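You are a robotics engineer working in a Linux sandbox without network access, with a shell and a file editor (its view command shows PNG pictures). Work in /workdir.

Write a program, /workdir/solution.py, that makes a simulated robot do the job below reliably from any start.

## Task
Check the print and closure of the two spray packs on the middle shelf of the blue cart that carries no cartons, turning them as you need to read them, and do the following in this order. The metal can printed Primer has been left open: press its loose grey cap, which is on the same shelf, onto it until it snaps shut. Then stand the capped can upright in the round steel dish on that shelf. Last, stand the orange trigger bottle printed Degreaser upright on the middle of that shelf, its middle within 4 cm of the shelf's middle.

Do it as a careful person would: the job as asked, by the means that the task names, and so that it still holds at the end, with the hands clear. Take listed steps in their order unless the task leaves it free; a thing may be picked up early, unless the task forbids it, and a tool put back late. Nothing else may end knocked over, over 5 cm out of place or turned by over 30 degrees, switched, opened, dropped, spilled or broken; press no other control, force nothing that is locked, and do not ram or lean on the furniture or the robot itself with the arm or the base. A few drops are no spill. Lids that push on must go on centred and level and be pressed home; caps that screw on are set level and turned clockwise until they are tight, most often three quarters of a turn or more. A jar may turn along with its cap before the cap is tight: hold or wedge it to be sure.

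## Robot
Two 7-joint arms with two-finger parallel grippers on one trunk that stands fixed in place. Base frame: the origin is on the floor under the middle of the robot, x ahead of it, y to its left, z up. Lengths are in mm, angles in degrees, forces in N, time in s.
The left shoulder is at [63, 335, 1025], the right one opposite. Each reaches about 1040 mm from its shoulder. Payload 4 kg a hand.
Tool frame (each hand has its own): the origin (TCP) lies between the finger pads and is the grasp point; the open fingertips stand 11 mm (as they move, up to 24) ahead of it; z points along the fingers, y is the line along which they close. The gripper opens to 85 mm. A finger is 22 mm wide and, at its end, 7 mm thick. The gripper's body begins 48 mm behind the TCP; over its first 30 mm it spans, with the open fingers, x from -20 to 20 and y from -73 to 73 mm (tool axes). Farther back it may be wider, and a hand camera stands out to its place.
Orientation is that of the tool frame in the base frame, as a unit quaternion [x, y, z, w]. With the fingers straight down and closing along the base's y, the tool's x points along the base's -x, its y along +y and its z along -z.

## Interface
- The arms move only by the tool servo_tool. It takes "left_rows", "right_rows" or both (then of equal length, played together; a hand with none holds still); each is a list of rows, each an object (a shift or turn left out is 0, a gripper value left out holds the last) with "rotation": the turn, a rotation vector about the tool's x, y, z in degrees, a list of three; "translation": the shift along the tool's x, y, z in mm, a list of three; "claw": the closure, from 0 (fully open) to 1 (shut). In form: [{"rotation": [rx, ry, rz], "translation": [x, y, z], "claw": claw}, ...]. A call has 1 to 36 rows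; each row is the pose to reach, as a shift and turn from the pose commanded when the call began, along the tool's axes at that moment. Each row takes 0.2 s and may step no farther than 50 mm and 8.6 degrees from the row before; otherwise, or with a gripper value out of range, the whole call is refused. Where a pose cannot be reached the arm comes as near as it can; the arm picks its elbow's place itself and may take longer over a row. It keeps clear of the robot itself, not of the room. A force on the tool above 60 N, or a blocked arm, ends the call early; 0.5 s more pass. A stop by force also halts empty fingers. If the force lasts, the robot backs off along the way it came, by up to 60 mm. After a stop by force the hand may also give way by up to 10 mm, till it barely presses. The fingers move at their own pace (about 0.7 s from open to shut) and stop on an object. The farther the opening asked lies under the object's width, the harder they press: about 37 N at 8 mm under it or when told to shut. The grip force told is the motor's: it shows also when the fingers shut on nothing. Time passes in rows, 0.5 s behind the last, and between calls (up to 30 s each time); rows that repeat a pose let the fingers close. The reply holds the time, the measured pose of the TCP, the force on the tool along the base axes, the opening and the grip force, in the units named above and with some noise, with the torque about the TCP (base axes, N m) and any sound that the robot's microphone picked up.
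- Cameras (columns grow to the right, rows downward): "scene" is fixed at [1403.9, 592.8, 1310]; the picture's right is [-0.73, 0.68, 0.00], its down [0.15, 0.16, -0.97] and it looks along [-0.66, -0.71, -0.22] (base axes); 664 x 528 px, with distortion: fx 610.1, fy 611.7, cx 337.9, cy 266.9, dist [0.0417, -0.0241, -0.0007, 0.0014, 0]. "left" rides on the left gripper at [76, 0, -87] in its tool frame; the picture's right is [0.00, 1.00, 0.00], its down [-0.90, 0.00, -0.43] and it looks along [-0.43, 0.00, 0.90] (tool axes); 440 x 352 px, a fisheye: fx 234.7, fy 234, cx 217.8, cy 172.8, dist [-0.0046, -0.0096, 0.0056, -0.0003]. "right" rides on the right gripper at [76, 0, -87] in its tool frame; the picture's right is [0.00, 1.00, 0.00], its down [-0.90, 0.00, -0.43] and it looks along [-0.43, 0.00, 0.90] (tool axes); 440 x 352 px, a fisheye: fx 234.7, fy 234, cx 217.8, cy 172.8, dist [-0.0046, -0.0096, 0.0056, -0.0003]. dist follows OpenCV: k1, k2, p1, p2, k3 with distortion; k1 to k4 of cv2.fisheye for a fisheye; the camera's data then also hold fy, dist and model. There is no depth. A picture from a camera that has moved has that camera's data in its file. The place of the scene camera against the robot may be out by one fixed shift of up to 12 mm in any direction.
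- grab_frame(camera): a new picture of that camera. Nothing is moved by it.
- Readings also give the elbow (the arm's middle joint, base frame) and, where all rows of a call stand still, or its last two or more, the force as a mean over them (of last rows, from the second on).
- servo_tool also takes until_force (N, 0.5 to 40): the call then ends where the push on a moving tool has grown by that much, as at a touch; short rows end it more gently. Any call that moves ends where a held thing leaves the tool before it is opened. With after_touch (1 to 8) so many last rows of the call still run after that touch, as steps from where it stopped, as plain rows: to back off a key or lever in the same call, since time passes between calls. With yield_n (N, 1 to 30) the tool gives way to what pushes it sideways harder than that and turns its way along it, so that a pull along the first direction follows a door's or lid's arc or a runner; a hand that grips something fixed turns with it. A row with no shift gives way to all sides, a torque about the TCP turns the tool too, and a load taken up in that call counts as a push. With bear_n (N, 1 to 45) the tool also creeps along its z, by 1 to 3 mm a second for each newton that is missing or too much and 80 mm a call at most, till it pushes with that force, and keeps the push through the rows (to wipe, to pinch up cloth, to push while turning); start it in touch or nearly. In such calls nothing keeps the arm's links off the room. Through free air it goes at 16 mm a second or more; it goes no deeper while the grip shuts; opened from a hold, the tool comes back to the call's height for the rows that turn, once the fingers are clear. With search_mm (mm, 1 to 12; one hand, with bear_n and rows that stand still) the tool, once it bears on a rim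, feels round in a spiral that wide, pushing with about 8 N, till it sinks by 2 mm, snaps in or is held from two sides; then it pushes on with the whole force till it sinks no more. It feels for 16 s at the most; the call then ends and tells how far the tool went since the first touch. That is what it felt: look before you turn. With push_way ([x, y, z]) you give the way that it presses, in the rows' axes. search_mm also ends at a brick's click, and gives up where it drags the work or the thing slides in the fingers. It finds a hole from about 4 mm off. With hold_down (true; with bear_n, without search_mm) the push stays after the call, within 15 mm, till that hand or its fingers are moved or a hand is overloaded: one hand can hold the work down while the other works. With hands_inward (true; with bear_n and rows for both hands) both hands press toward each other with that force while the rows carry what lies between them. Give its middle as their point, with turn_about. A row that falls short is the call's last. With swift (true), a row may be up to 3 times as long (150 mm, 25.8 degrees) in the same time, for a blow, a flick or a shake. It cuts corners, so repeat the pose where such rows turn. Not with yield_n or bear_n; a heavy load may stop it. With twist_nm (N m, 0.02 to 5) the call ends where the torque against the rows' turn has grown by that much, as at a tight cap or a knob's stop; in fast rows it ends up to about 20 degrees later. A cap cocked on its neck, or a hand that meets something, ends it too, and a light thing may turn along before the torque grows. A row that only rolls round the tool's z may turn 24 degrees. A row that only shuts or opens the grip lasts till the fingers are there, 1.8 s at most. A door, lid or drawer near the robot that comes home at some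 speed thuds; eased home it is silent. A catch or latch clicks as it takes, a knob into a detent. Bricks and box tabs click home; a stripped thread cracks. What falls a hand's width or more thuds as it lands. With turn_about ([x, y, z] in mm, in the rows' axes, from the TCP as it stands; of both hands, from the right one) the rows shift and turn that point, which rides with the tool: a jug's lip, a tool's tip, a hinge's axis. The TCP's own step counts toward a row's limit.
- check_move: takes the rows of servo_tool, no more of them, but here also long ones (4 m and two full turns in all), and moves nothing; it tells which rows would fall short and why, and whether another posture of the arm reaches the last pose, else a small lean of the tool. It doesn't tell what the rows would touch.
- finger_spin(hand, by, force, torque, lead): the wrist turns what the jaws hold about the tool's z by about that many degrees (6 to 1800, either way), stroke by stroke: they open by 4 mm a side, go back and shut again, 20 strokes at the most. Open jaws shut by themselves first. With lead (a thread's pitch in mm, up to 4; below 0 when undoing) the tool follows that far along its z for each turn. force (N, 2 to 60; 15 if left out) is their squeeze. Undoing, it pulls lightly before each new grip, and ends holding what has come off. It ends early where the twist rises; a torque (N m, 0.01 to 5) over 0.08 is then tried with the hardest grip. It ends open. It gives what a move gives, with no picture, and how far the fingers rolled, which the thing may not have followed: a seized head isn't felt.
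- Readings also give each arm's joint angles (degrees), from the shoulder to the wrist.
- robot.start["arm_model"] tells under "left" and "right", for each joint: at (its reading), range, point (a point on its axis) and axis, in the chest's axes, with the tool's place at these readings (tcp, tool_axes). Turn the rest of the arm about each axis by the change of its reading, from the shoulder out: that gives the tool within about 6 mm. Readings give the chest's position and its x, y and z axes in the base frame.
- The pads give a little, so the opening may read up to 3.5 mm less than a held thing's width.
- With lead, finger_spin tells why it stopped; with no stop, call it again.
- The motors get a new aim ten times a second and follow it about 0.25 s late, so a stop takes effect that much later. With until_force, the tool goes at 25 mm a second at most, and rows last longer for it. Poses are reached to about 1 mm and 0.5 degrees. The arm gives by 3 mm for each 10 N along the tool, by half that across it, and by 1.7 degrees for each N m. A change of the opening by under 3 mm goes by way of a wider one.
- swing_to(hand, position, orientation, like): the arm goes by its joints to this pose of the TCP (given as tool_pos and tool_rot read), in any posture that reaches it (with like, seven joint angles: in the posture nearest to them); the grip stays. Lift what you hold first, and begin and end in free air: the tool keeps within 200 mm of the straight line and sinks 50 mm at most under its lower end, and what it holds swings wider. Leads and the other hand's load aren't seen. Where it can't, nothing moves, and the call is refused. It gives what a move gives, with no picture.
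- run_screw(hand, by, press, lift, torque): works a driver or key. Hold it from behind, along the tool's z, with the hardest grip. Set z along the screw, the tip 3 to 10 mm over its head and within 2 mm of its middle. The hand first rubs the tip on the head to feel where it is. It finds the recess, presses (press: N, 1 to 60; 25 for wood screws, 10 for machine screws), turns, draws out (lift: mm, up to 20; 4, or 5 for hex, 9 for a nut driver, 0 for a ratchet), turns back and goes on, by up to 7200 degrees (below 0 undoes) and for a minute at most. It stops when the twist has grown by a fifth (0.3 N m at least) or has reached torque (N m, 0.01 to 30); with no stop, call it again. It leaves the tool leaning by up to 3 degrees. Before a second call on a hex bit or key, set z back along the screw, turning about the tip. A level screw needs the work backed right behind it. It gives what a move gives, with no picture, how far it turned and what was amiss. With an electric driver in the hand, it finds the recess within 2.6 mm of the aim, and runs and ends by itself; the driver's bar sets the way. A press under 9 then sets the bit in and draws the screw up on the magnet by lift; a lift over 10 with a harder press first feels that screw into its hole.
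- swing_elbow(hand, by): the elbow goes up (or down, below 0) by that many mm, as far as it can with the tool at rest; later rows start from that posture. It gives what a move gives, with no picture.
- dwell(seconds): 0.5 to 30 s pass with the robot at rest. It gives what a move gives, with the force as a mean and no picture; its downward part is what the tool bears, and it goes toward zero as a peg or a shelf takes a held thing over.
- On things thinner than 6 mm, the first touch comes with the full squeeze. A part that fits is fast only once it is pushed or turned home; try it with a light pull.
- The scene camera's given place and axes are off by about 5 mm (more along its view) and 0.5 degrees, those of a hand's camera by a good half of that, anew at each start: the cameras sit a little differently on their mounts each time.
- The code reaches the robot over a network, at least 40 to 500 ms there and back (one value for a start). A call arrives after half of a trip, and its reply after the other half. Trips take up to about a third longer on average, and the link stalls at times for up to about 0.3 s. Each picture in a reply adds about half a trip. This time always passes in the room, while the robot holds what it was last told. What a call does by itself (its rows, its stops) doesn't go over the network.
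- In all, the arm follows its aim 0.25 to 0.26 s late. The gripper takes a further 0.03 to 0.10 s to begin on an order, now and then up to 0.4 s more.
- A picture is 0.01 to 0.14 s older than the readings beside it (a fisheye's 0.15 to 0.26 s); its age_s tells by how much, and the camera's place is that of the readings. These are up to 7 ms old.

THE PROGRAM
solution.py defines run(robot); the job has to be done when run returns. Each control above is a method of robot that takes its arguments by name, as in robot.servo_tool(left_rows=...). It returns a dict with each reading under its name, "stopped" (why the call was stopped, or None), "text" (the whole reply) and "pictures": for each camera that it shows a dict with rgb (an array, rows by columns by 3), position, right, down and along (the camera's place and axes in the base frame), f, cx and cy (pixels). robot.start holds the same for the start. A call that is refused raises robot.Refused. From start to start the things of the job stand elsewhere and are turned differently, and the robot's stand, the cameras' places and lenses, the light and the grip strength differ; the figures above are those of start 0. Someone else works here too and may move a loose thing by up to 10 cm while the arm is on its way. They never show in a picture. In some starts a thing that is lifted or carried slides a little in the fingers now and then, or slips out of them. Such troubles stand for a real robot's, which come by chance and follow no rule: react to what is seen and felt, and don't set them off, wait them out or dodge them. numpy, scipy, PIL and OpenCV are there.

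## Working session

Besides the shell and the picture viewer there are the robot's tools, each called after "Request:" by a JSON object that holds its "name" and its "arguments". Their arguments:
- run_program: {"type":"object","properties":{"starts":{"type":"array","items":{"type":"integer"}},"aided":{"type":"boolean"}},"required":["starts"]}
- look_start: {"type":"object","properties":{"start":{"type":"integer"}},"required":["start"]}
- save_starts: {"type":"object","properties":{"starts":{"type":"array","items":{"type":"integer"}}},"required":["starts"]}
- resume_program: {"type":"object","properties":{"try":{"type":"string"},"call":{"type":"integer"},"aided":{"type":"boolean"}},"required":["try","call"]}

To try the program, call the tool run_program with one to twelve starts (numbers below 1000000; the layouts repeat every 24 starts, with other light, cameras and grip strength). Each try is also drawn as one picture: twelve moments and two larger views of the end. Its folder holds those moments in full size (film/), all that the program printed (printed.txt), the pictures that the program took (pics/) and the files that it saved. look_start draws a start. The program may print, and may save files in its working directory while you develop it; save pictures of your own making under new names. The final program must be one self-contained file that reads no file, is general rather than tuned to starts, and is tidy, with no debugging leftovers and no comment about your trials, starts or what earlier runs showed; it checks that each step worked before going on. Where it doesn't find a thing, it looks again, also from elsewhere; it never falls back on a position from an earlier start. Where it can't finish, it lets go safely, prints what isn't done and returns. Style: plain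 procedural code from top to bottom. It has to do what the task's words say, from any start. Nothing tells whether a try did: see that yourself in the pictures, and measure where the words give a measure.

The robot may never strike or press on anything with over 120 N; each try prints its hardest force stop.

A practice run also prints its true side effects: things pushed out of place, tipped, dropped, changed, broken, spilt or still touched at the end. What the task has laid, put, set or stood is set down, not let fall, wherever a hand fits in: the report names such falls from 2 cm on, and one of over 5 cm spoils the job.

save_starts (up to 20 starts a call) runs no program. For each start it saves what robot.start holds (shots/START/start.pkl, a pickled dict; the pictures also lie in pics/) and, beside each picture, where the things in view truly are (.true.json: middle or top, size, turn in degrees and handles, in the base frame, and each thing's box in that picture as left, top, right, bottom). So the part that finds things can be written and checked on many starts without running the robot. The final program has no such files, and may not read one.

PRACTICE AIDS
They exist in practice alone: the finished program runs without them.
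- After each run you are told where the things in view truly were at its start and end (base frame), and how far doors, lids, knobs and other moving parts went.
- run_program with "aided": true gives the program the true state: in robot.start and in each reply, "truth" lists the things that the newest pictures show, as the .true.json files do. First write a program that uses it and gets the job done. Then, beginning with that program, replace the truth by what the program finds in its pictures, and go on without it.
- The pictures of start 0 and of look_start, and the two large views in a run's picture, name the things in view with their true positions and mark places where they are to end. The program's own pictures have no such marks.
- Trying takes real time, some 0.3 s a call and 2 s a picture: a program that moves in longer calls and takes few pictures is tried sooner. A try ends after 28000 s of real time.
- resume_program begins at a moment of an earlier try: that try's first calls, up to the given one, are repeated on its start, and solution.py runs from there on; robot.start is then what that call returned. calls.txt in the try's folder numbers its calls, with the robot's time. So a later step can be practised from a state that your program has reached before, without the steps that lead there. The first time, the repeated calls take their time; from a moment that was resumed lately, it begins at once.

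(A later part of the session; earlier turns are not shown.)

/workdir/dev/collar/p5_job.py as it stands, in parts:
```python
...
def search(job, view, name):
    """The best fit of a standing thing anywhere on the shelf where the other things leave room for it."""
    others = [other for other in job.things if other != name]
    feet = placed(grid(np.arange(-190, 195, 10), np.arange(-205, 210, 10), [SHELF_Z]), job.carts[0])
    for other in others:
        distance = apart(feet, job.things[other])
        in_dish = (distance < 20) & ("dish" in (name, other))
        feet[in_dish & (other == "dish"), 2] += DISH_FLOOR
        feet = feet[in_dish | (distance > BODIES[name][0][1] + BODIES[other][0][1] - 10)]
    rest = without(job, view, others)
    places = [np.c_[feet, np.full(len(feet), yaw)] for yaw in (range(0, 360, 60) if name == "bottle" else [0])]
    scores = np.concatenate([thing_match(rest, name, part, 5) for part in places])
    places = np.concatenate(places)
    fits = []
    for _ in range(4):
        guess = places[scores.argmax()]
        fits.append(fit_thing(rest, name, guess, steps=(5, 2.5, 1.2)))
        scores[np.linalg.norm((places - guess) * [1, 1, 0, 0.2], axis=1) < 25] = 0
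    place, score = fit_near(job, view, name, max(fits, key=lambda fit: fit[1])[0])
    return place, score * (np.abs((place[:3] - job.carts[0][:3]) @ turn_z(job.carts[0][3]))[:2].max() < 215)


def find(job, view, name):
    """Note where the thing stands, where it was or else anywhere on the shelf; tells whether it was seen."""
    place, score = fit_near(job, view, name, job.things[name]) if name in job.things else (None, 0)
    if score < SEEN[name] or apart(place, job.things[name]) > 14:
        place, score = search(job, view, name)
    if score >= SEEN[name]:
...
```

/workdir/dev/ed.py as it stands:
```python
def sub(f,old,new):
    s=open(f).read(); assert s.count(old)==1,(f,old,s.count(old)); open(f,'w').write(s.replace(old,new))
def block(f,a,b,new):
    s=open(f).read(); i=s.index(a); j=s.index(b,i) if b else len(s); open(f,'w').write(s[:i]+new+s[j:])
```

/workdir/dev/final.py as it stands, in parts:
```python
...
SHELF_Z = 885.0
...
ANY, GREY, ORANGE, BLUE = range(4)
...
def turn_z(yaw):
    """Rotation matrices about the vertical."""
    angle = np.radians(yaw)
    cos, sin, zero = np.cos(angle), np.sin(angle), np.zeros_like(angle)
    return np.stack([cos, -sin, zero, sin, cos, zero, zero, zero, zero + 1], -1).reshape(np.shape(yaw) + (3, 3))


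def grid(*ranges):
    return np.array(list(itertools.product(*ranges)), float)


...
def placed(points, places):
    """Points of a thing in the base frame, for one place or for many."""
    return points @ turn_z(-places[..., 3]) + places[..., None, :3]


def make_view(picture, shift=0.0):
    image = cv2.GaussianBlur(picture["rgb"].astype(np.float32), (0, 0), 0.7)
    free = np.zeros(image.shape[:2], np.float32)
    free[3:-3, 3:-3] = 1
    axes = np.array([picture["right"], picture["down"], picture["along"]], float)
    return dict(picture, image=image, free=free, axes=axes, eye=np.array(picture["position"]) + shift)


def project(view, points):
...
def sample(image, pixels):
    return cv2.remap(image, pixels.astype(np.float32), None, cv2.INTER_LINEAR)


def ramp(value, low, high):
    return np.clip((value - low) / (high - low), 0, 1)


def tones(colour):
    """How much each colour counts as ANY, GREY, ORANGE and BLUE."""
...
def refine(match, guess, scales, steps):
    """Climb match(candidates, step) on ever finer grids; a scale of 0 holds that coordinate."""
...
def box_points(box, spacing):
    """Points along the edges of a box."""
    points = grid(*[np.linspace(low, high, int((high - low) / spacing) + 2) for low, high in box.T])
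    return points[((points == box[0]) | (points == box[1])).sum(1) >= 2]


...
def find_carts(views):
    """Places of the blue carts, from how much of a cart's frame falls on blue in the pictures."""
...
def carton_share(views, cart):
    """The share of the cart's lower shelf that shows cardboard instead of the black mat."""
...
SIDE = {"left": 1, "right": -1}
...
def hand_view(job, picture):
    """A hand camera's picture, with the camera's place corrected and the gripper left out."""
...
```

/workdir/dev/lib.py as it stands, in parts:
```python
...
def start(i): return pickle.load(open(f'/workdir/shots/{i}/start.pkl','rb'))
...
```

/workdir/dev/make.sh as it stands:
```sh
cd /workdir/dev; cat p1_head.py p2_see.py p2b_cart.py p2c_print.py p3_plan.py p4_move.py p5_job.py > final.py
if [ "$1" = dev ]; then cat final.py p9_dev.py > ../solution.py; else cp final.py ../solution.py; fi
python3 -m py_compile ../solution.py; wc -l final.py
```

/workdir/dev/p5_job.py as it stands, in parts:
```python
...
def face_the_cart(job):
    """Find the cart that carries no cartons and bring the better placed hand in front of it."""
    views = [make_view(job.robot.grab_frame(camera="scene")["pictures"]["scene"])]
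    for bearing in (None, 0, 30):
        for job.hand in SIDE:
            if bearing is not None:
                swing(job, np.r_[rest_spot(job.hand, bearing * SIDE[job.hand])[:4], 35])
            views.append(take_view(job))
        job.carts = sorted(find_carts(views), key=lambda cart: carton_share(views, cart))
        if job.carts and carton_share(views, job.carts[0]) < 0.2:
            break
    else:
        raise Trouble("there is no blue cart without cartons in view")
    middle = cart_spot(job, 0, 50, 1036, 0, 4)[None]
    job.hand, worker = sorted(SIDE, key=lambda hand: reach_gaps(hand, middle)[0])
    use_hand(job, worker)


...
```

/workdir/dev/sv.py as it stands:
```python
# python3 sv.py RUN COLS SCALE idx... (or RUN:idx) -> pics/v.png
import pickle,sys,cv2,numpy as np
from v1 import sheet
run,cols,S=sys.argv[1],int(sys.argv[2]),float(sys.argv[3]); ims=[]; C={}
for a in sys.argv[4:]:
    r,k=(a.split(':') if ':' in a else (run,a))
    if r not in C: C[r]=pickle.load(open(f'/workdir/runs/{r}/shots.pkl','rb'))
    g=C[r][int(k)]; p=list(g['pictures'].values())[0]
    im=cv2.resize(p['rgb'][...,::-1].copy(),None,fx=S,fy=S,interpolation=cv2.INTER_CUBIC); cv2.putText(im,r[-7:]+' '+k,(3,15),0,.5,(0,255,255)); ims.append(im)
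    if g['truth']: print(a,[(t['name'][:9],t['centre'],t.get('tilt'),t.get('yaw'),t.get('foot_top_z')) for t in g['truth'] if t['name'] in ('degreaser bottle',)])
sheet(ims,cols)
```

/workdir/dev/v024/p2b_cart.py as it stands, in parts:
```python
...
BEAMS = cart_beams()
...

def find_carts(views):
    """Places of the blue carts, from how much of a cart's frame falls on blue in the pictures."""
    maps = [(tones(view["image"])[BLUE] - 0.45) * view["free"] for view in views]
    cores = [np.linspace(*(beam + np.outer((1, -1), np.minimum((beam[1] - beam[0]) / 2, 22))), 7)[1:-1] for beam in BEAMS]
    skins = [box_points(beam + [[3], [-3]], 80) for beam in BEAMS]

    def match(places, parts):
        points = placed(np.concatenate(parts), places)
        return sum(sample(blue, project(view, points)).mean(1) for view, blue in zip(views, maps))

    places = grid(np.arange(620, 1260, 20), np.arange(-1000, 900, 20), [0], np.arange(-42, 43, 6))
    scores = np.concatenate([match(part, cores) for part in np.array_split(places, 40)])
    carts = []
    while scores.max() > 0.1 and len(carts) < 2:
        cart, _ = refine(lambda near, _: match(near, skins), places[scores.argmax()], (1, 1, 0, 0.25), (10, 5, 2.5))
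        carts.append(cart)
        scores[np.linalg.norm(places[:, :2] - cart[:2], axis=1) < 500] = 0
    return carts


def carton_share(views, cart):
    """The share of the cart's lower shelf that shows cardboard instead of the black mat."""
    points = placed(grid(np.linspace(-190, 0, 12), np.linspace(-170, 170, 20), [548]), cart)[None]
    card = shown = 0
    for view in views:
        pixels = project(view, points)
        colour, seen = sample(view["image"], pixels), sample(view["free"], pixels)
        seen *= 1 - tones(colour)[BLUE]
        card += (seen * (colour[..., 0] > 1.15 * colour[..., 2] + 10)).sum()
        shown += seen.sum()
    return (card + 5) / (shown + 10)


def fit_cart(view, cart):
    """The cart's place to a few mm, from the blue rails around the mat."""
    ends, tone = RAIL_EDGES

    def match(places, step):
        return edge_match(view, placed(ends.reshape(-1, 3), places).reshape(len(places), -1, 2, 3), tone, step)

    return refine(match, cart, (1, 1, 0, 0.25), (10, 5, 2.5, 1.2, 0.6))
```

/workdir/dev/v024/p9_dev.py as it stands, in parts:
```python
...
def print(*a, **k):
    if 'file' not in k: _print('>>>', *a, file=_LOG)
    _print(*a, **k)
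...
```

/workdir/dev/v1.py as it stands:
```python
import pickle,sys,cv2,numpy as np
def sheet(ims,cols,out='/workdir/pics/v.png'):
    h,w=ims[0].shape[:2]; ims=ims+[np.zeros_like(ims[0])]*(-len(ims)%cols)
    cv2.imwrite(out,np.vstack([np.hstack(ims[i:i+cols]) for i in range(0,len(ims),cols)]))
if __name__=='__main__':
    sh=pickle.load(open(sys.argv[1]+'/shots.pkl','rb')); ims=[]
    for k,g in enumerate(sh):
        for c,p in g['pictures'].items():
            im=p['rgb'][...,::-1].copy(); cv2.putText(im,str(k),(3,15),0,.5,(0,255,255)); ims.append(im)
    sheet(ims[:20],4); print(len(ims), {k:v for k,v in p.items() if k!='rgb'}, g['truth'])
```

View /workdir/pics/v.png

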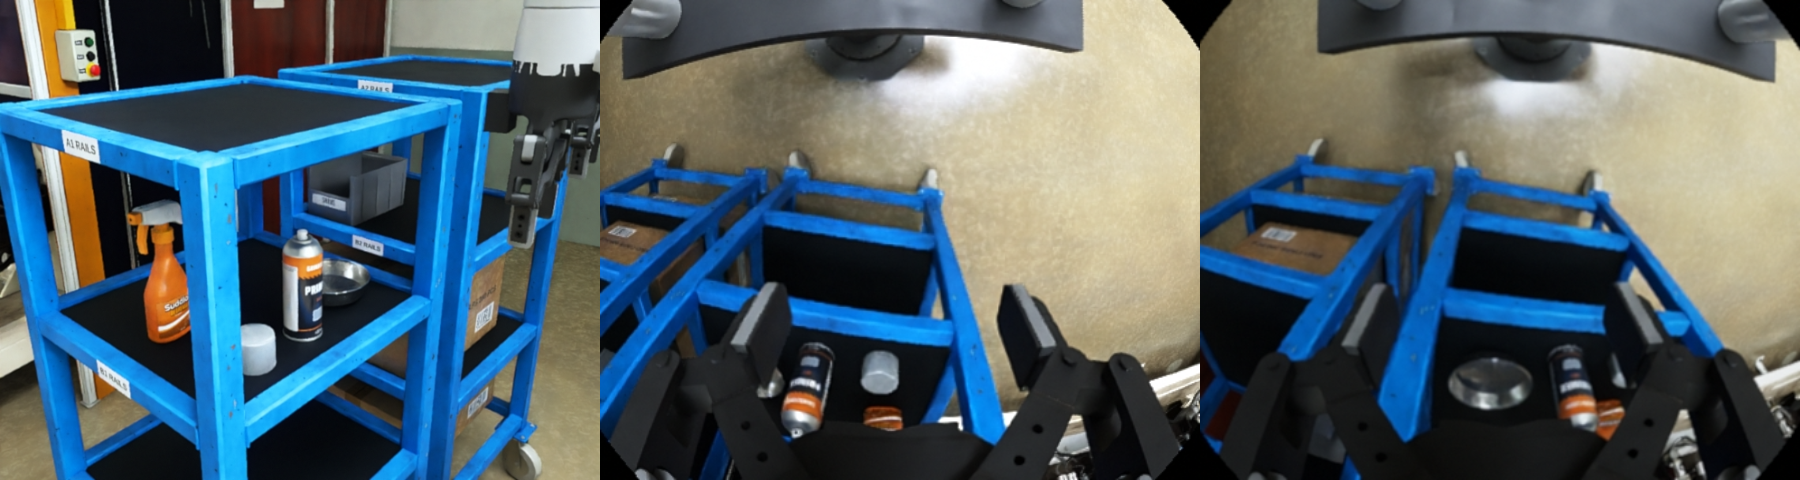

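```bash
cd /workdir/dev; cat > t32.py <<'EOF'
import pickle,glob,json,sys,time,numpy as np
from final import *
from multiprocessing import Pool
np.set_printoptions(suppress=True,linewidth=200,precision=2)
def load(s):
    st=pickle.load(open(f'/workdir/shots/{s}/start.pkl','rb'))
    job=SimpleNamespace(readings=st,shifts={},hand=None)
    views=[make_view(st['pictures']['scene'])]
    for job.hand in SIDE: views.append(hand_view(job,st['pictures'][job.hand]))
    T=[t for f in glob.glob(f'/workdir/shots/{s}/pics/*.true.json') for t in (lambda j:j if isinstance(j,list) else j.get('things',[]))(json.load(open(f)))]
    t=[t for t in T if t['name']=='left blue cart middle shelf']
    if t: t=np.array(t[0]['top'][:2])
    else:
        c=[t for t in T if t['name']=='spray can'][0]['centre']; t=np.array(c[:2])+[148,-25]
    return views,t
def one(s):
    views,t=load(s); t0=time.time()
    carts=sorted(find_carts(views),key=lambda c:carton_share(views,c))
    return s,t,carts,[carton_share(views,c) for c in carts],time.time()-t0,views[0]['eye']
if __name__=='__main__':
    S=sys.argv[1:] or sorted((p.split('/')[-1] for p in glob.glob('/workdir/shots/*')),key=int)
    for s,t,carts,sh,dt,eye in Pool(2).map(one,S):
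        c=carts[0]; o=((carts[1]-c)[:3]@turn_z(-10.))[:2].round() if len(carts)>1 else None
        print(s,'err',(c[:2]-t).round(),'yaw %.1f'%c[3],'other',o,carts[-1][3].round(),np.array(sh),'%.1fs'%dt,eye.round(),'BAD' if np.linalg.norm(c[:2]-t)>25 else '')
EOF
python3 t32.py
```

```text
0 err [-9. -8.] yaw -10.8 other [  25. -645.] -10.0 [0.01 0.64] 2.0s [1404.  593. 1310.] 
1 err [ -8. -11.] yaw -10.8 other [  18. -652.] -11.0 [0.01 0.57] 2.0s [1502.  946. 1494.] 
2 err [ 0. -1.] yaw -9.5 other [  25. -658.] -10.0 [0.01 0.6 ] 2.0s [ -13. 1153. 1974.] 
3 err [-8.  2.] yaw -8.2 other [  17. -660.] -10.0 [0.01 0.59] 2.0s [2575. 1900. 1565.] 
4 err [-2. -6.] yaw -10.8 other [  25. -661.] -10.0 [0.01 0.48] 1.9s [ 964. 1492. 1486.] 
5 err [ -8. -13.] yaw -13.2 other [  34. -641.] -9.0 [0.01 0.75] 1.9s [  41.  989. 1508.] 
6 err [-8. -2.] yaw -8.9 other [  39. -666.] -9.0 [0.01 0.61] 2.4s [ 758.  942. 1389.] 
7 err [-6. -8.] yaw -10.8 other [  23. -646.] -8.0 [0.01 0.43] 2.0s [1391.  547. 1241.] 
8 err [-5. -4.] yaw -9.5 other [  25. -645.] -8.0 [0.01 0.38] 1.8s [1312.  976. 1432.] 
9 err [-2. 10.] yaw -9.1 other [  24. -653.] -12.0 [0.01 0.42] 2.0s [-356. 1261. 1470.] 
10 err [-8. -6.] yaw -11.0 other [  25. -676.] -13.0 [0.01 0.7 ] 2.0s [ 328.  555. 1625.] 
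11 err [-5. -8.] yaw -10.1 other [  38. -534.] -16.0 [0.01 0.53] 1.9s [ -12. 1159. 2030.] 
12 err [-10.   2.] yaw -9.5 other [  31. -667.] -9.0 [0.01 0.62] 1.9s [1450.  471. 1344.] 
13 err [-12. -12.] yaw -11.0 other [  30. -647.] -10.0 [0.01 0.38] 2.0s [ 841. 1094. 1359.] 
14 err [-6. -0.] yaw -7.6 other [  33. -662.] -10.0 [0.01 0.75] 1.9s [-178. 1303. 1512.] 
15 err [-2. -6.] yaw -10.1 other [  24. -666.] -10.0 [0.01 0.56] 2.0s [  89.  591. 1566.] 
16 err [ 8. -0.] yaw -7.6 other [  14. -668.] -11.0 [0.01 0.72] 2.0s [-310. 1201. 1730.] 
17 err [ 0. -6.] yaw -9.1 other [  25. -661.] -10.0 [0.01 0.72] 2.0s [-156. 1287. 2008.] 
18 err [-2. -3.] yaw -8.9 other [  27. -643.] -10.0 [0.01 0.67] 1.9s [ 173.  783. 1352.] 
19 err [-2. -1.] yaw -10.8 other [  32. -654.] -9.0 [0.01 0.68] 2.0s [-188. 1046. 1982.] 
20 err [-13. -16.] yaw -11.4 other [  28. -660.] -13.0 [0.01 0.63] 2.0s [ 138.  913. 1756.] 
21 err [-2.  4.] yaw -8.5 other [  27. -671.] -11.0 [0.01 0.77] 2.0s [   0.  688. 1330.] 
22 err [-5. -2.] yaw -10.1 other [  29. -668.] -13.0 [0.01 0.72] 1.9s [ 239.  638. 1448.] 
23 err [ -6. -10.] yaw -10.8 other [  30. -647.] -8.0 [0.01 0.7 ] 2.0s [ 284.  726. 1475.] 
92 err [  40. -433.] yaw 33.1 other [  31. -479.] -41.0 [0.19 0.51] 2.0s [ 242.  709. 1396.] BAD
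200 err [-5.  2.] yaw -8.9 other [  25. -648.] -10.0 [0.01 0.35] 2.0s [1372.  908. 1518.] 
201 err [ 0. -6.] yaw -10.8 other [  26. -650.] -9.0 [0.01 0.68] 2.0s [ -46. 1027. 1329.] 
202 err [-10.  -6.] yaw -10.1 other [  29. -668.] -13.0 [0.01 0.48] 2.1s [ 874.  775. 1248.] 
203 err [-2. -6.] yaw -10.8 other [  31. -652.] -9.0 [0.01 0.72] 2.0s [  50.  953. 1555.] 
204 err [-5.  0.] yaw -10.1 other [  26. -666.] -11.0 [0.01 0.67] 1.9s [ 270.  613. 1457.] 
205 err [-5.  3.] yaw -9.5 other [  28. -665.] -10.0 [0.01 0.39] 1.9s [-163.  995. 2009.] 
206 err [-14.  10.] yaw -7.6 other [  35. -659.] -10.0 [0.01 0.68] 2.0s [ 119.  829. 1801.] 
207 err [-2.  1.] yaw -9.1 other [  26. -666.] -10.0 [0.01 0.76] 2.1s [1650. -241. 1286.] 
208 err [-15.  -6.] yaw -9.8 other [  38. -661.] -11.0 [0.01 0.79] 2.0s [  69.  625. 1407.] 
209 err [-5. -0.] yaw -9.1 other [  28. -663.] -10.0 [0.01 0.48] 1.8s [1320.  839. 1390.] 
210 err [-12. -18.] yaw -13.9 other [  19. -629.] -8.0 [0.01 0.19] 1.8s [ 738. 1283. 1360.] 
211 err [-10.   2.] yaw -7.6 other [  33. -664.] -10.0 [0.01 0.71] 1.7s [2047. -145. 1363.] 
212 err [-6. -0.] yaw -8.9 other [  27. -658.] -10.0 [0.01 0.52] 1.7s [1402.  577. 1274.] 
213 err [-8. -8.] yaw -10.8 other [  21. -664.] -11.0 [0.01 0.72] 1.6s [  58. 1123. 1630.] 
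214 err [-8. -2.] yaw -8.9 other [  24. -656.] -10.0 [0.01 0.7 ] 1.4s [ 252.  648. 1401.] 
215 err [-6. -6.] yaw -10.8 other [  23. -651.] -10.0 [0.01 0.61] 1.7s [ 709. 1224. 1451.] 
216 err [-14. -13.] yaw -10.8 other [  35. -644.] -9.0 [0.01 0.63] 1.8s [-150. 1088. 2002.] 
217 err [-2. -1.] yaw -9.5 other [  28. -663.] -10.0 [0.01 0.46] 1.9s [1267.  723. 1340.] 
218 err [-5. -1.] yaw -9.5 other [  29. -668.] -11.0 [0.01 0.77] 1.7s [ 292.  612. 1572.] 
```

```bash
cd /workdir/dev; python3 - <<'EOF'
from ed import *
block('p2b_cart.py','    carts = []\n    while','def carton_share','''    fits = []
    for _ in range(16):
        guess = places[scores.argmax()]
        fits.append(refine(lambda near, _: match(near, skins), guess, (1, 1, 0, 0.25), (10, 5, 2.5)))
        scores[np.linalg.norm((places - guess) * [1, 1, 0, 5], axis=1) < 90] = -np.inf
    carts = []
    for cart, score in sorted(fits, key=lambda fit: -fit[1]):
        if score > 0.1 and all(np.linalg.norm((cart - other)[:2]) > 540 for other in carts):
            carts.append(cart)
    global FITS; FITS = sorted(fits, key=lambda fit: -fit[1])
    return carts[:2]


''')
sub('t32.py',"time.time()-t0,views[0]['eye']","time.time()-t0,np.array([max([f[1] for f in final.FITS if np.linalg.norm(f[0][:2]-c)<45],default=0) for c in (t,t+(turn_z(-10.)@[22,-660,0])[:2])]+[max([f[1] for f in final.FITS if min(np.linalg.norm(f[0][:2]-c) for c in (t,t+(turn_z(-10.)@[22,-660,0])[:2]))>45],default=0)])")
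sub('t32.py',"eye.round()","eye")
sub('t32.py',"from final import *","from final import *\nimport final")
EOF
sh make.sh dev; python3 t32.py
```

```text
1104 final.py
0 err [-9. -8.] yaw -10.8 other [  25. -645.] -10.0 [0.01 0.64] 4.3s [0.32 0.48 0.44] 
1 err [ -8. -11.] yaw -10.8 other [  18. -652.] -11.0 [0.01 0.57] 4.9s [0.43 0.39 0.37] 
2 err [ 0. -1.] yaw -9.5 other [  25. -661.] -10.0 [0.01 0.6 ] 5.3s [0.55 0.43 0.38] 
3 err [-8.  0.] yaw -8.4 other [  17. -657.] -10.0 [0.01 0.59] 4.4s [0.51 0.47 0.43] 
4 err [-2. -4.] yaw -10.4 other [  26. -663.] -10.0 [0.01 0.47] 4.5s [0.53 0.36 0.35] 
5 err [ -8. -13.] yaw -13.2 other [  34. -641.] -9.0 [0.01 0.75] 4.5s [0.43 0.49 0.34] 
6 err [-8. -2.] yaw -8.9 other [  39. -666.] -9.0 [0.01 0.61] 4.4s [0.41 0.47 0.41] 
7 err [-6. -8.] yaw -10.8 other [  23. -646.] -8.0 [0.01 0.43] 4.2s [0.41 0.58 0.55] 
8 err [-5. -4.] yaw -9.5 other [  25. -645.] -8.0 [0.01 0.38] 4.4s [0.45 0.44 0.43] 
9 err [-2. 10.] yaw -9.1 other [ 316. -482.] 33.0 [0.01 0.45] 4.3s [0.45 0.33 0.37] 
10 err [-8. -6.] yaw -11.0 other [  26. -678.] -13.0 [0.01 0.7 ] 4.7s [0.46 0.36 0.33] 
11 err [-5. -8.] yaw -10.1 other [  29. -655.] -10.0 [0.01 0.59] 5.1s [0.51 0.39 0.36] 
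12 err [-10.   2.] yaw -9.5 other [  31. -667.] -9.0 [0.01 0.62] 4.7s [0.34 0.5  0.43] 
13 err [-12. -12.] yaw -10.9 other [  30. -647.] -10.0 [0.01 0.38] 5.5s [0.51 0.46 0.41] 
14 err [-6. -0.] yaw -7.6 other [  33. -662.] -10.0 [0.01 0.75] 6.0s [0.5  0.46 0.37] 
15 err [-2. -6.] yaw -10.1 other [  24. -666.] -10.0 [0.01 0.56] 5.1s [0.34 0.16 0.18] 
16 err [ 8. -0.] yaw -7.8 other [  14. -668.] -11.0 [0.01 0.72] 6.0s [0.51 0.33 0.32] 
17 err [ 0. -6.] yaw -8.9 other [  25. -661.] -10.0 [0.01 0.72] 6.5s [0.58 0.43 0.32] 
18 err [-2. -3.] yaw -8.9 other [  27. -643.] -10.0 [0.01 0.67] 4.1s [0.5  0.54 0.51] 
19 err [-2. -1.] yaw -10.8 other [  32. -654.] -9.0 [0.01 0.68] 6.4s [0.36 0.16 0.18] 
20 err [-13. -16.] yaw -11.4 other [  28. -660.] -13.0 [0.01 0.63] 5.1s [0.57 0.38 0.38] 
21 err [-2.  4.] yaw -9.0 other [  27. -671.] -11.0 [0.01 0.77] 5.0s [0.39 0.5  0.35] 
22 err [-5. -2.] yaw -10.1 other [  29. -668.] -13.0 [0.01 0.72] 4.7s [0.42 0.39 0.35] 
23 err [ -6. -10.] yaw -10.8 other [  30. -647.] -9.0 [0.01 0.69] 5.1s [0.38 0.46 0.32] 
92 err [-3. -6.] yaw -10.1 other [  28. -665.] -11.0 [0.01 0.63] 4.0s [0.48 0.41 0.43] 
200 err [-5.  2.] yaw -8.9 other [  25. -648.] -10.0 [0.01 0.35] 5.2s [0.42 0.47 0.45] 
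201 err [ 0. -6.] yaw -10.8 other [  26. -650.] -9.0 [0.01 0.68] 5.3s [0.53 0.51 0.44] 
202 err [-10.  -6.] yaw -10.1 other [  29. -668.] -12.0 [0.01 0.48] 5.6s [0.41 0.3  0.3 ] 
203 err [-2. -6.] yaw -10.8 other [  31. -652.] -9.0 [0.01 0.72] 5.7s [0.38 0.4  0.27] 
204 err [-5.  0.] yaw -10.1 other [  26. -666.] -11.0 [0.01 0.67] 6.6s [0.43 0.39 0.35] 
205 err [-5.  3.] yaw -9.6 other [  28. -665.] -10.0 [0.01 0.39] 6.5s [0.53 0.23 0.23] 
206 err [-14.  10.] yaw -7.5 other [  35. -659.] -10.0 [0.01 0.68] 7.8s [0.44 0.34 0.27] 
207 err [-2.  1.] yaw -9.1 other [  26. -666.] -10.0 [0.01 0.76] 5.0s [0.43 0.44 0.35] 
208 err [-12.  -6.] yaw -10.2 other [  35. -661.] -11.0 [0.01 0.79] 5.3s [0.39 0.35 0.24] 
209 err [-5. -0.] yaw -9.1 other [  28. -663.] -10.0 [0.01 0.48] 5.1s [0.4  0.54 0.34] 
210 err [-12. -18.] yaw -13.9 other [  19. -629.] -8.0 [0.01 0.19] 6.1s [0.48 0.48 0.43] 
211 err [-10.   2.] yaw -7.6 other [  33. -664.] -10.0 [0.01 0.71] 4.9s [0.34 0.41 0.33] 
212 err [-6. -0.] yaw -8.9 other [  27. -658.] -10.0 [0.01 0.52] 5.6s [0.45 0.57 0.53] 
213 err [-8. -8.] yaw -10.8 other [  21. -664.] -11.0 [0.01 0.72] 5.5s [0.48 0.43 0.32] 
214 err [-8. -2.] yaw -8.9 other [  27. -658.] -10.0 [0.01 0.73] 7.8s [0.39 0.41 0.33] 
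215 err [-6. -6.] yaw -10.8 other [  23. -651.] -10.0 [0.01 0.61] 6.9s [0.48 0.46 0.37] 
216 err [-14. -13.] yaw -10.8 other [  35. -644.] -9.0 [0.01 0.63] 4.6s [0.54 0.25 0.24] 
217 err [-2. -1.] yaw -9.5 other [  28. -663.] -10.0 [0.01 0.45] 4.8s [0.4  0.44 0.32] 
218 err [-5. -1.] yaw -9.5 other [  28. -665.] -10.0 [0.01 0.77] 8.4s [0.43 0.49 0.36] 
```

Request:
{"name": "save_starts", "arguments": {"starts": [219,220,221,222,223,224,225,226,227,228,229,230,231,232,233,234,235,236,237,238]}}

```text
shots/219: start.pkl, pics/000_scene.true.json, pics/000_right.true.json, pics/000_left.true.json
shots/220: start.pkl, pics/000_scene.true.json, pics/000_right.true.json, pics/000_left.true.json
shots/221: start.pkl, pics/000_scene.true.json, pics/000_right.true.json, pics/000_left.true.json
shots/222: start.pkl, pics/000_scene.true.json, pics/000_right.true.json, pics/000_left.true.json
shots/223: start.pkl, pics/000_scene.true.json, pics/000_right.true.json, pics/000_left.true.json
shots/224: start.pkl, pics/000_scene.true.json, pics/000_right.true.json, pics/000_left.true.json
shots/225: start.pkl, pics/000_scene.true.json, pics/000_right.true.json, pics/000_left.true.json
shots/226: start.pkl, pics/000_scene.true.json, pics/000_right.true.json, pics/000_left.true.json
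shots/227: start.pkl, pics/000_scene.true.json, pics/000_right.true.json, pics/000_left.true.json
shots/228: start.pkl, pics/000_scene.true.json, pics/000_right.true.json, pics/000_left.true.json
shots/229: start.pkl, pics/000_scene.true.json, pics/000_right.true.json, pics/000_left.true.json
shots/230: start.pkl, pics/000_scene.true.json, pics/000_right.true.json, pics/000_left.true.json
shots/231: start.pkl, pics/000_scene.true.json, pics/000_right.true.json, pics/000_left.true.json
shots/232: start.pkl, pics/000_scene.true.json, pics/000_right.true.json, pics/000_left.true.json
shots/233: start.pkl, pics/000_scene.true.json, pics/000_right.true.json, pics/000_left.true.json
shots/234: start.pkl, pics/000_scene.true.json, pics/000_right.true.json, pics/000_left.true.json
shots/235: start.pkl, pics/000_scene.true.json, pics/000_right.true.json, pics/000_left.true.json
shots/236: start.pkl, pics/000_scene.true.json, pics/000_right.true.json, pics/000_left.true.json
shots/237: start.pkl, pics/000_scene.true.json, pics/000_right.true.json, pics/000_left.true.json
shots/238: start.pkl, pics/000_scene.true.json, pics/000_right.true.json, pics/000_left.true.json
```

Request:
{"name": "save_starts", "arguments": {"starts": [239,240,241,242,243,244,245,246,247,248,249,250,251,252,253,254,255,256,257,258]}}

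```text
shots/239: start.pkl, pics/000_scene.true.json, pics/000_right.true.json, pics/000_left.true.json
shots/240: start.pkl, pics/000_scene.true.json, pics/000_right.true.json, pics/000_left.true.json
shots/241: start.pkl, pics/000_scene.true.json, pics/000_right.true.json, pics/000_left.true.json
shots/242: start.pkl, pics/000_scene.true.json, pics/000_right.true.json, pics/000_left.true.json
shots/243: start.pkl, pics/000_scene.true.json, pics/000_right.true.json, pics/000_left.true.json
shots/244: start.pkl, pics/000_scene.true.json, pics/000_right.true.json, pics/000_left.true.json
shots/245: start.pkl, pics/000_scene.true.json, pics/000_right.true.json, pics/000_left.true.json
shots/246: start.pkl, pics/000_scene.true.json, pics/000_right.true.json, pics/000_left.true.json
shots/247: start.pkl, pics/000_scene.true.json, pics/000_right.true.json, pics/000_left.true.json
shots/248: start.pkl, pics/000_scene.true.json, pics/000_right.true.json, pics/000_left.true.json
shots/249: start.pkl, pics/000_scene.true.json, pics/000_right.true.json, pics/000_left.true.json
shots/250: start.pkl, pics/000_scene.true.json, pics/000_right.true.json, pics/000_left.true.json
shots/251: start.pkl, pics/000_scene.true.json, pics/000_right.true.json, pics/000_left.true.json
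shots/252: start.pkl, pics/000_scene.true.json, pics/000_right.true.json, pics/000_left.true.json
shots/253: start.pkl, pics/000_scene.true.json, pics/000_right.true.json, pics/000_left.true.json
shots/254: start.pkl, pics/000_scene.true.json, pics/000_right.true.json, pics/000_left.true.json
shots/255: start.pkl, pics/000_scene.true.json, pics/000_right.true.json, pics/000_left.true.json
shots/256: start.pkl, pics/000_scene.true.json, pics/000_right.true.json, pics/000_left.true.json
shots/257: start.pkl, pics/000_scene.true.json, pics/000_right.true.json, pics/000_left.true.json
shots/258: start.pkl, pics/000_scene.true.json, pics/000_right.true.json, pics/000_left.true.json
```

```bash
cd /workdir/dev; cat > t33.py <<'EOF'
from t32 import *
def feats(s):
    views,t=load(s); find_carts(views)
    P=np.array([f[0] for f in final.FITS])
    blue=[tones(v['image'])[BLUE] for v in views]
    dark=[ramp(v['image'].max(-1),75,45) for v in views]
    def m(maps,off,pts):
        pts=placed(pts,P); return np.array([sample((b-off)*v['free'],project(v,pts)).mean(1) for v,b in zip(views,maps)]).sum(0)
    skin=np.concatenate([box_points(b+[[3],[-3]],80) for b in BEAMS])
    halos=[np.concatenate([box_points(b+[[-d],[d]],80) for b in BEAMS]) for d in (12,25)]
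    mats=grid(np.linspace(-190,190,8),np.linspace(-205,205,8),[548,885,1237])
    F=np.array([m(blue,.45,skin),m(blue,.45,halos[0]),m(blue,.45,halos[1]),m(blue,.45,mats),m(dark,.4,mats)]).T
    lab=np.array([1 if np.linalg.norm(p[:2]-t)<45 else 2 if np.linalg.norm(p[:2]-t-(turn_z(-10.)@[22,-660,0])[:2])<45 else 0 for p in P])
    return s,P,F,lab
if __name__=='__main__':
    S=sorted((p.split('/')[-1] for p in glob.glob('/workdir/shots/*')),key=int)
    pickle.dump(Pool(2).map(feats,S),open('cartf.pkl','wb'))
EOF
python3 t33.py; cat > t34.py <<'EOF'
import pickle,numpy as np
np.set_printoptions(suppress=True,linewidth=200,precision=2)
D=pickle.load(open('cartf.pkl','rb'))
print(len(D),'missing target',[s for s,P,F,l in D if not (l==1).any()],'missing other',[s for s,P,F,l in D if not (l==2).any()])
print('rank of target in coarse order n/a')
for w in ([1,0,0,0,0],[1,-1,0,0,0],[1,0,-1,0,0],[1,-.7,0,0,0],[1,0,-.7,0,0],[1,0,0,-.5,0],[1,0,0,0,.5],[1,-1,0,0,.3],[1,0,-.7,0,.3]):
    r=np.array([[(F@w)[l==k].max(initial=-9) for k in (1,2,0)] for s,P,F,l in D])
    print(w,'target',np.percentile(r[:,0],[0,10,50]),'other',np.percentile(r[:,1],[0,10,50]),'false',np.percentile(r[:,2],[50,90,100]),'margin',np.percentile(r[:,0]-r[:,2],[0,10,50]),np.percentile(r[:,1]-r[:,2],[0,10,50]))
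EOF
python3 t34.py
```

```text
84 missing target [] missing other []
rank of target in coarse order n/a
[1, 0, 0, 0, 0] target [0.27 0.37 0.44] other [0.16 0.28 0.41] false [0.35 0.44 0.55] margin [-0.14 -0.01  0.09] [-0.11 -0.02  0.05]
[1, -1, 0, 0, 0] target [0.18 0.24 0.29] other [0.09 0.19 0.23] false [0.21 0.28 0.32] margin [-0.03  0.01  0.09] [-0.09 -0.03  0.03]
[1, 0, -1, 0, 0] target [0.25 0.32 0.36] other [0.2  0.22 0.28] false [0.26 0.33 0.38] margin [-0.04  0.04  0.1 ] [-0.14 -0.05  0.02]
[1, -0.7, 0, 0, 0] target [0.22 0.28 0.34] other [0.15 0.22 0.29] false [0.23 0.3  0.36] margin [-0.02  0.03  0.1 ] [-0.06 -0.01  0.05]
[1, 0, -0.7, 0, 0] target [0.28 0.34 0.38] other [0.2  0.25 0.32] false [0.27 0.34 0.38] margin [-0.    0.04  0.11] [-0.09 -0.02  0.04]
[1, 0, 0, -0.5, 0] target [0.42 0.5  0.6 ] other [0.32 0.36 0.44] false [0.35 0.44 0.54] margin [0.01 0.13 0.25] [-0.14  0.02  0.09]
[1, 0, 0, 0, 0.5] target [0.36 0.5  0.63] other [0.1  0.26 0.38] false [0.35 0.42 0.52] margin [0.08 0.18 0.29] [-0.24 -0.14  0.04]
[1, -1, 0, 0, 0.3] target [0.29 0.33 0.4 ] other [0.07 0.15 0.22] false [0.23 0.3  0.37] margin [0.07 0.12 0.18] [-0.17 -0.1  -0.  ]
[1, 0, -0.7, 0, 0.3] target [0.36 0.43 0.49] other [0.16 0.22 0.29] false [0.28 0.34 0.45] margin [0.1  0.15 0.21] [-0.17 -0.09  0.02]
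```

```bash
cd /workdir/dev; cat > t34.py <<'EOF'
import pickle,numpy as np
np.set_printoptions(suppress=True,linewidth=200,precision=2)
D=pickle.load(open('cartf.pkl','rb'))
for w in ([1,0,0,0,0],[1,0,0,-.5,0],[1,0,0,-1,0],[1,0,-.5,-.5,0],[1,0,0,-.5,.3],[1,0,-.5,-.5,.3]):
    r=[]
    for s,P,F,l in D:
        sc=F@w; t=P[l==1][0]; near=np.linalg.norm(P[:,:2]-t[:2],axis=1)<540
        r.append([sc[l==1].max()-sc[(l==0)&near].max(initial=-1),sc[l==2].max()-sc[(l==0)&~near].max(initial=-1),sc[l==1].max(),sc[l==2].max()])
    print(w,*np.percentile(r,[0,5,50],axis=0).T)
EOF
python3 t34.py
```

```text
[1, 0, 0, 0, 0] [-0.11 -0.06  0.1 ] [-0.11 -0.02  0.11] [0.27 0.34 0.44] [0.16 0.24 0.41]
[1, 0, 0, -0.5, 0] [0.04 0.16 0.28] [-0.14  0.02  0.12] [0.42 0.49 0.6 ] [0.32 0.34 0.44]
[1, 0, 0, -1, 0] [0.04 0.26 0.42] [-0.17 -0.03  0.13] [0.47 0.55 0.78] [0.25 0.31 0.5 ]
[1, 0, -0.5, -0.5, 0] [0.08 0.17 0.27] [-0.07  0.01  0.12] [0.38 0.46 0.57] [0.26 0.29 0.38]
[1, 0, 0, -0.5, 0.3] [0.13 0.25 0.37] [-0.16 -0.01  0.14] [0.47 0.54 0.72] [0.28 0.33 0.42]
[1, 0, -0.5, -0.5, 0.3] [0.17 0.24 0.35] [-0.09  0.01  0.11] [0.43 0.53 0.68] [0.21 0.25 0.36]
```

```bash
cd /workdir/dev; python3 - <<'EOF'
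from ed import *
block('p2b_cart.py','def find_carts','def carton_share','''def find_carts(views):
    """Places of the blue carts: where a cart's frame falls on blue in the pictures and its mats do not."""
    maps = [(tones(view["image"])[BLUE] - 0.45) * view["free"] for view in views]
    cores = np.concatenate([np.linspace(*(beam + np.outer((1, -1), np.minimum((beam[1] - beam[0]) / 2, 22))), 7)[1:-1]
                            for beam in BEAMS])
    skins = np.concatenate([box_points(beam + [[3], [-3]], 80) for beam in BEAMS])
    mats = grid(np.linspace(-190, 190, 5), np.linspace(-205, 205, 5), [548, SHELF_Z, 1237])

    def blueness(points):
        return sum(sample(blue, project(view, points)).mean(1) for view, blue in zip(views, maps))

    def match(places, frame):
        return blueness(placed(frame, places)) - 0.6 * blueness(placed(mats, places))

    places = grid(np.arange(620, 1260, 20), np.arange(-1000, 900, 20), [0], np.arange(-42, 43, 6))
    scores = np.concatenate([match(part, cores) for part in np.array_split(places, 40)])
    fits = []
    for _ in range(16):
        guess = places[scores.argmax()]
        fits.append(refine(lambda near, _: match(near, skins), guess, (1, 1, 0, 0.25), (10, 5, 2.5)))
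        scores[np.linalg.norm((places - guess) * [1, 1, 0, 5], axis=1) < 120] = -np.inf
    carts = []
    for cart, score in sorted(fits, key=lambda fit: -fit[1]):
        if score > 0.25 and all(np.linalg.norm((cart - other)[:2]) > 540 for other in carts):
            carts.append(cart)
    global FITS; FITS = sorted(fits, key=lambda fit: -fit[1])
    return carts[:2]


''')
sub('p5_job.py','carton_share(views, job.carts[0]) < 0.2:','carton_share(views, job.carts[0]) < 0.06:')
EOF
sh make.sh dev; python3 t32.py > /tmp/t32.txt; grep -c . /tmp/t32.txt; grep BAD /tmp/t32.txt; python3 - <<'EOF'
import re,numpy as np
np.set_printoptions(suppress=True,linewidth=200,precision=2)
R=[]
for l in open('/tmp/t32.txt'):
    v=[float(x) for x in re.findall(r'-?\d+\.?\d*',l)]
    if len(v)!=13 or abs(v[4]-27)>25 or abs(v[5]+660)>35: print(l,end='')
    if len(v)==13: R.append(v)
print(np.percentile(R,[0,5,50,95,100],axis=0))
EOF
```

```text
1108 final.py
84
9 err [-5.  7.] yaw -7.2 other [ 148. -999.] 31.0 [0.01 0.43] 4.6s [0.67 0.37 0.41] 
18 err [ 1. -6.] yaw -9.5 other [ 414. -592.] 41.0 [0.01 0.18] 5.3s [0.75 0.48 0.54] 
92 err [ -3. -16.] yaw -8.9 other [ 553. -629.] -49.0 [0.01 0.07] 5.9s [0.69 0.38 0.4 ] 
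200 err [ -8. -21.] yaw -10.2 other [ 508. -591.] -12.0 [0.01 0.82] 5.6s [0.65 0.36 0.45] 
204 err [ 0. -2.] yaw -10.1 other [ 297. -506.] 42.0 [0.01 0.04] 4.7s [0.62 0.4  0.41] 
220 err [-10.   2.] yaw -10.0 other [  17. -599.] -6.0 [0.01 0.47] 4.4s [0.66 0.42 0.45] 
223 err [-2. -0.] yaw -9.5 other [ 345. -500.] 43.0 [0.01 0.22] 4.8s [0.72 0.34 0.37] 
230 err [-9.  4.] yaw -8.2 other [ 290. -523.] -51.0 [0.01 0.08] 4.9s [0.49 0.45 0.45] 
247 err [-6. -3.] yaw -9.5 other [ 391. -535.] 44.0 [0.01 0.27] 4.9s [0.68 0.36 0.52] 
255 err [ 0. -4.] yaw -9.8 other [  37. -702.] -6.0 [0.01 0.73] 4.7s [0.53 0.   0.47] 
[[   0.    -22.    -21.    -14.5     9.   -999.    -51.      0.01    0.04    3.9     0.42    0.      0.27]
 [   4.15  -14.85  -14.85  -12.     14.45 -684.85  -13.      0.01    0.2     4.23    0.49    0.35    0.31]
 [ 216.5    -5.     -3.     -9.9    27.   -663.    -10.      0.01    0.61    5.      0.65    0.46    0.38]
 [ 253.85    0.85    8.85   -7.6   337.8  -591.15   25.45    0.01    0.78    5.7     0.82    0.58    0.51]
 [ 258.     10.     18.     -7.2   553.   -500.     44.      0.02    0.84    6.7     0.85    0.62    0.62]]
```

```bash
cd /workdir/dev; python3 - <<'EOF'
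from ed import *
sub('p2b_cart.py','''    global FITS; FITS = sorted(fits, key=lambda fit: -fit[1])
''','')
sub('p2b_cart.py','"""Places of the blue carts: where a cart\'s frame falls on blue in the pictures and its mats do not."""','"""Places of the blue carts, the clearest first: where a frame falls on blue and its mats do not."""')
block('p2b_cart.py','def carton_share','def fit_cart','''def has_cartons(views, cart):
    """Whether the cart's lower shelf shows cardboard, or too little of its black mat to rule that out."""
    points = placed(grid(np.linspace(-190, 0, 12), np.linspace(-170, 170, 20), [548]), cart)[None]
    card = shown = 0
    for view in views:
        pixels = project(view, points)
        colour, seen = sample(view["image"], pixels), sample(view["free"], pixels)
        seen *= 1 - tones(colour)[BLUE]
        card += (seen * (colour[..., 0] > 1.15 * colour[..., 2] + 10)).sum()
        shown += seen.sum()
    return card + 5 > 0.06 * (shown + 10)


''')
sub('p5_job.py','key=lambda cart: carton_share(views, cart))','key=lambda cart: has_cartons(views, cart))')
sub('p5_job.py','carton_share(views, job.carts[0]) < 0.06:','not has_cartons(views, job.carts[0]):')
EOF
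sh make.sh dev; cd ..; for s in 93 94; do n=$(grep -n -m1 "does not sit" runs/025_start$s/log.txt | cut -d: -f1); sed -n "$((n-14)),$((n+1))p" runs/025_start$s/log.txt | cut -c1-150; echo; done; grep -B7 "not where it was" runs/025_start9[34]/log.txt | cut -c22-190
```

```text
1107 final.py
   pic 4 call 11
      fit can [-152.4   -0.9  885.     0. ] 0.64 err [-2.3  0.2  0.   0. ]
      fit cap [-159.8  115.2  885.     0. ] 0.63 err [-2.2 -1.2  0.   0. ]
12 t40 l pick_up/take [-198.9  118.9  941.8   -5.8   24.2] F [0.1 0.6 0.2] o 85.0 0.1 q [-30  52 -47 109  -8 -34  43]  
   pic 5 call 13
      fit cap [-159.5  115.3  885.     0. ] 0.56 err [-1.9 -1.1  0.   0. ]
14 t43 l pick_up/take [-160.3  115.   924.4   -5.8   24.2] F [ 0.3  0.2 -0.3] o 85.0 0.0 q [-26  56 -45 102  -8 -32  44]  
   pic 6 call 15
      fit cap [-160.1  115.2  885.     0. ] 0.44 err [-2.5 -1.2  0.   0. ]
16 t45 l take/set_opening [-160.5  115.   924.7   -5.8   24.1] F [0.9 0.5 0.7] o 65.3 40.7 q [-26  56 -45 102  -8 -32  44]  
      hold [  0.3   0.  -39.7  15.8] 
17 t46 l pick_up/lift [-159.8  115.2  942.3   -5.8   24.1] F [-0.9 -1.  -0.7] o 65.3 40.3 q [-26  54 -46 101 -10 -30  45]  
   pic 7 call 18
      inhand 0.13
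>>> Trouble: the cap does not sit right in the fingers
19 t49 l <module>/recover [-159.7  115.2  924.6   -5.8   24.1] F [-0.4  0.   0.4] o 65.3 41.0 q [-26  56 -45 102  -9 -32  45] stopped in row 9 (left h

   pic 4 call 11
      fit can [-146.6   -2.9  885.     0. ] 0.63 err [ 3.5 -1.8  0.   0. ]
      fit cap [-158.2  116.5  885.     0. ] 0.60 err [-0.6  0.1  0.   0. ]
12 t39 r pick_up/take [-197.6  116.4  942.2    0.3   24.2] F [ 1.2  0.8 -0.8] o 85.3 0.1 q [ 30  58 -27  74 -73 -62  61]  
   pic 5 call 13
      fit cap [-157.8  116.7  885.     0. ] 0.52 err [-0.2  0.3  0.   0. ]
14 t42 r pick_up/take [-159.1  116.4  924.6    0.3   24.2] F [ 0.  -0.1  0.2] o 85.3 0.1 q [ 29  62 -26  68 -72 -59  63]  
   pic 6 call 15
      fit cap [-157.5  116.3  885.     0. ] 0.45 err [ 0.1 -0.1  0.   0. ]
16 t44 r take/set_opening [-159.3  116.5  924.9    0.3   24.2] F [ 0.1 -0.1  0.2] o 64.4 23.5 q [ 29  62 -26  68 -72 -59  63]  
      hold [  1.7  -0.  -39.9   9.7] 
17 t46 r pick_up/lift [-159.5  116.2  943.9    0.4   24.3] F [-1.3  0.4  0.9] o 64.4 23.8 q [ 29  60 -26  68 -74 -59  66]  
   pic 7 call 18
      inhand 0.17
>>> Trouble: the cap does not sit right in the fingers
19 t48 r <module>/recover [-159.9  116.1  924.8    0.3   24.2] F [ 0.6 -0.3  0.5] o 64.4 23.6 q [ 29  62 -27  68 -72 -60  63] stopped in row 9 (right 

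txt-      stance right cap 1656 [-188.1   98.4  885.     0. ] yaw 6 0.9s
txt-56 t121 l line_up/travel [-232.7  120.   959.2    6.6   23.8] F [0.  0.8 0. ] o 85.4 0.1 q [-20  44 -41 116 -25 -47  40]  
txt-   pic 21 call 57
txt-      fit can [-152.5   -0.8  885.     0. ] 0.53 err [-2.4  0.3  0.   0. ]
txt-      fit cap [-155.9  126.7  885.     0. ] 0.42 err [-2.5 -0.6  0.   0. ]
txt-      fit cap [-155.9  126.8  885.     0. ] 0.42 err [-2.4 -0.5  0.   0. ]
txt-      ^search 0.2s
txt:>>> Trouble: the cap is not where it was

txt-      stance left cap 411 [-187.3  118.7  885.     0. ] yaw 0 0.7s
txt-      stance right cap 1763 [-187.2   98.7  885.     0. ] yaw 6 0.9s
txt-60 t131 l line_up/travel [-231.1  112.4  959.3   12.2   23.7] F [-0.4 -0.1 -0.5] o 85.4 0.0 q [-14  44 -39 115 -34 -52  41]  
txt-   pic 23 call 61
txt-      fit cap [-156.3  127.   885.     0. ] 0.47 err [-2.9 -0.3  0.   0. ]
txt-      fit cap [-156.2  127.   885.     0. ] 0.47 err [-2.8 -0.3  0.   0. ]
txt-      ^search 0.2s
txt:>>> Trouble: the cap is not where it was

txt-106 t215 r line_up/travel [-60.   93.9 958.6  36.2   8.1] F [ 1.  -0.7  0.2] o 85.3 0.1 q [  4  65 -27  75   9 -35  18]  
txt-   pic 40 call 107
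txt-      fit bottle [ 10.4 147.3 885.   92.4] 0.50 err [0.5 1.7 0.  2.4]
txt->>> The bottle is printed DEGREASER.
txt-108 t219 r pick_up/take [-22.5 122.  952.7  36.2   8.1] F [-0.4 -0.1 -0.8] o 85.3 0.0 q [  7  70 -27  62  10 -28  17]  
txt-   pic 41 call 109
txt-      fit bottle [ 19.5 154.5 885.   97.5] 0.42 err [9.6 8.9 0.  7.5]
txt:>>> Trouble: the bottle is not where it was
```

```bash
cd /workdir/dev; python3 sv.py 025_start93 3 1.2 6 7 21 025_start94:7 025_start94:41 025_start87:20 >/dev/null
```

```text
(no output)
```

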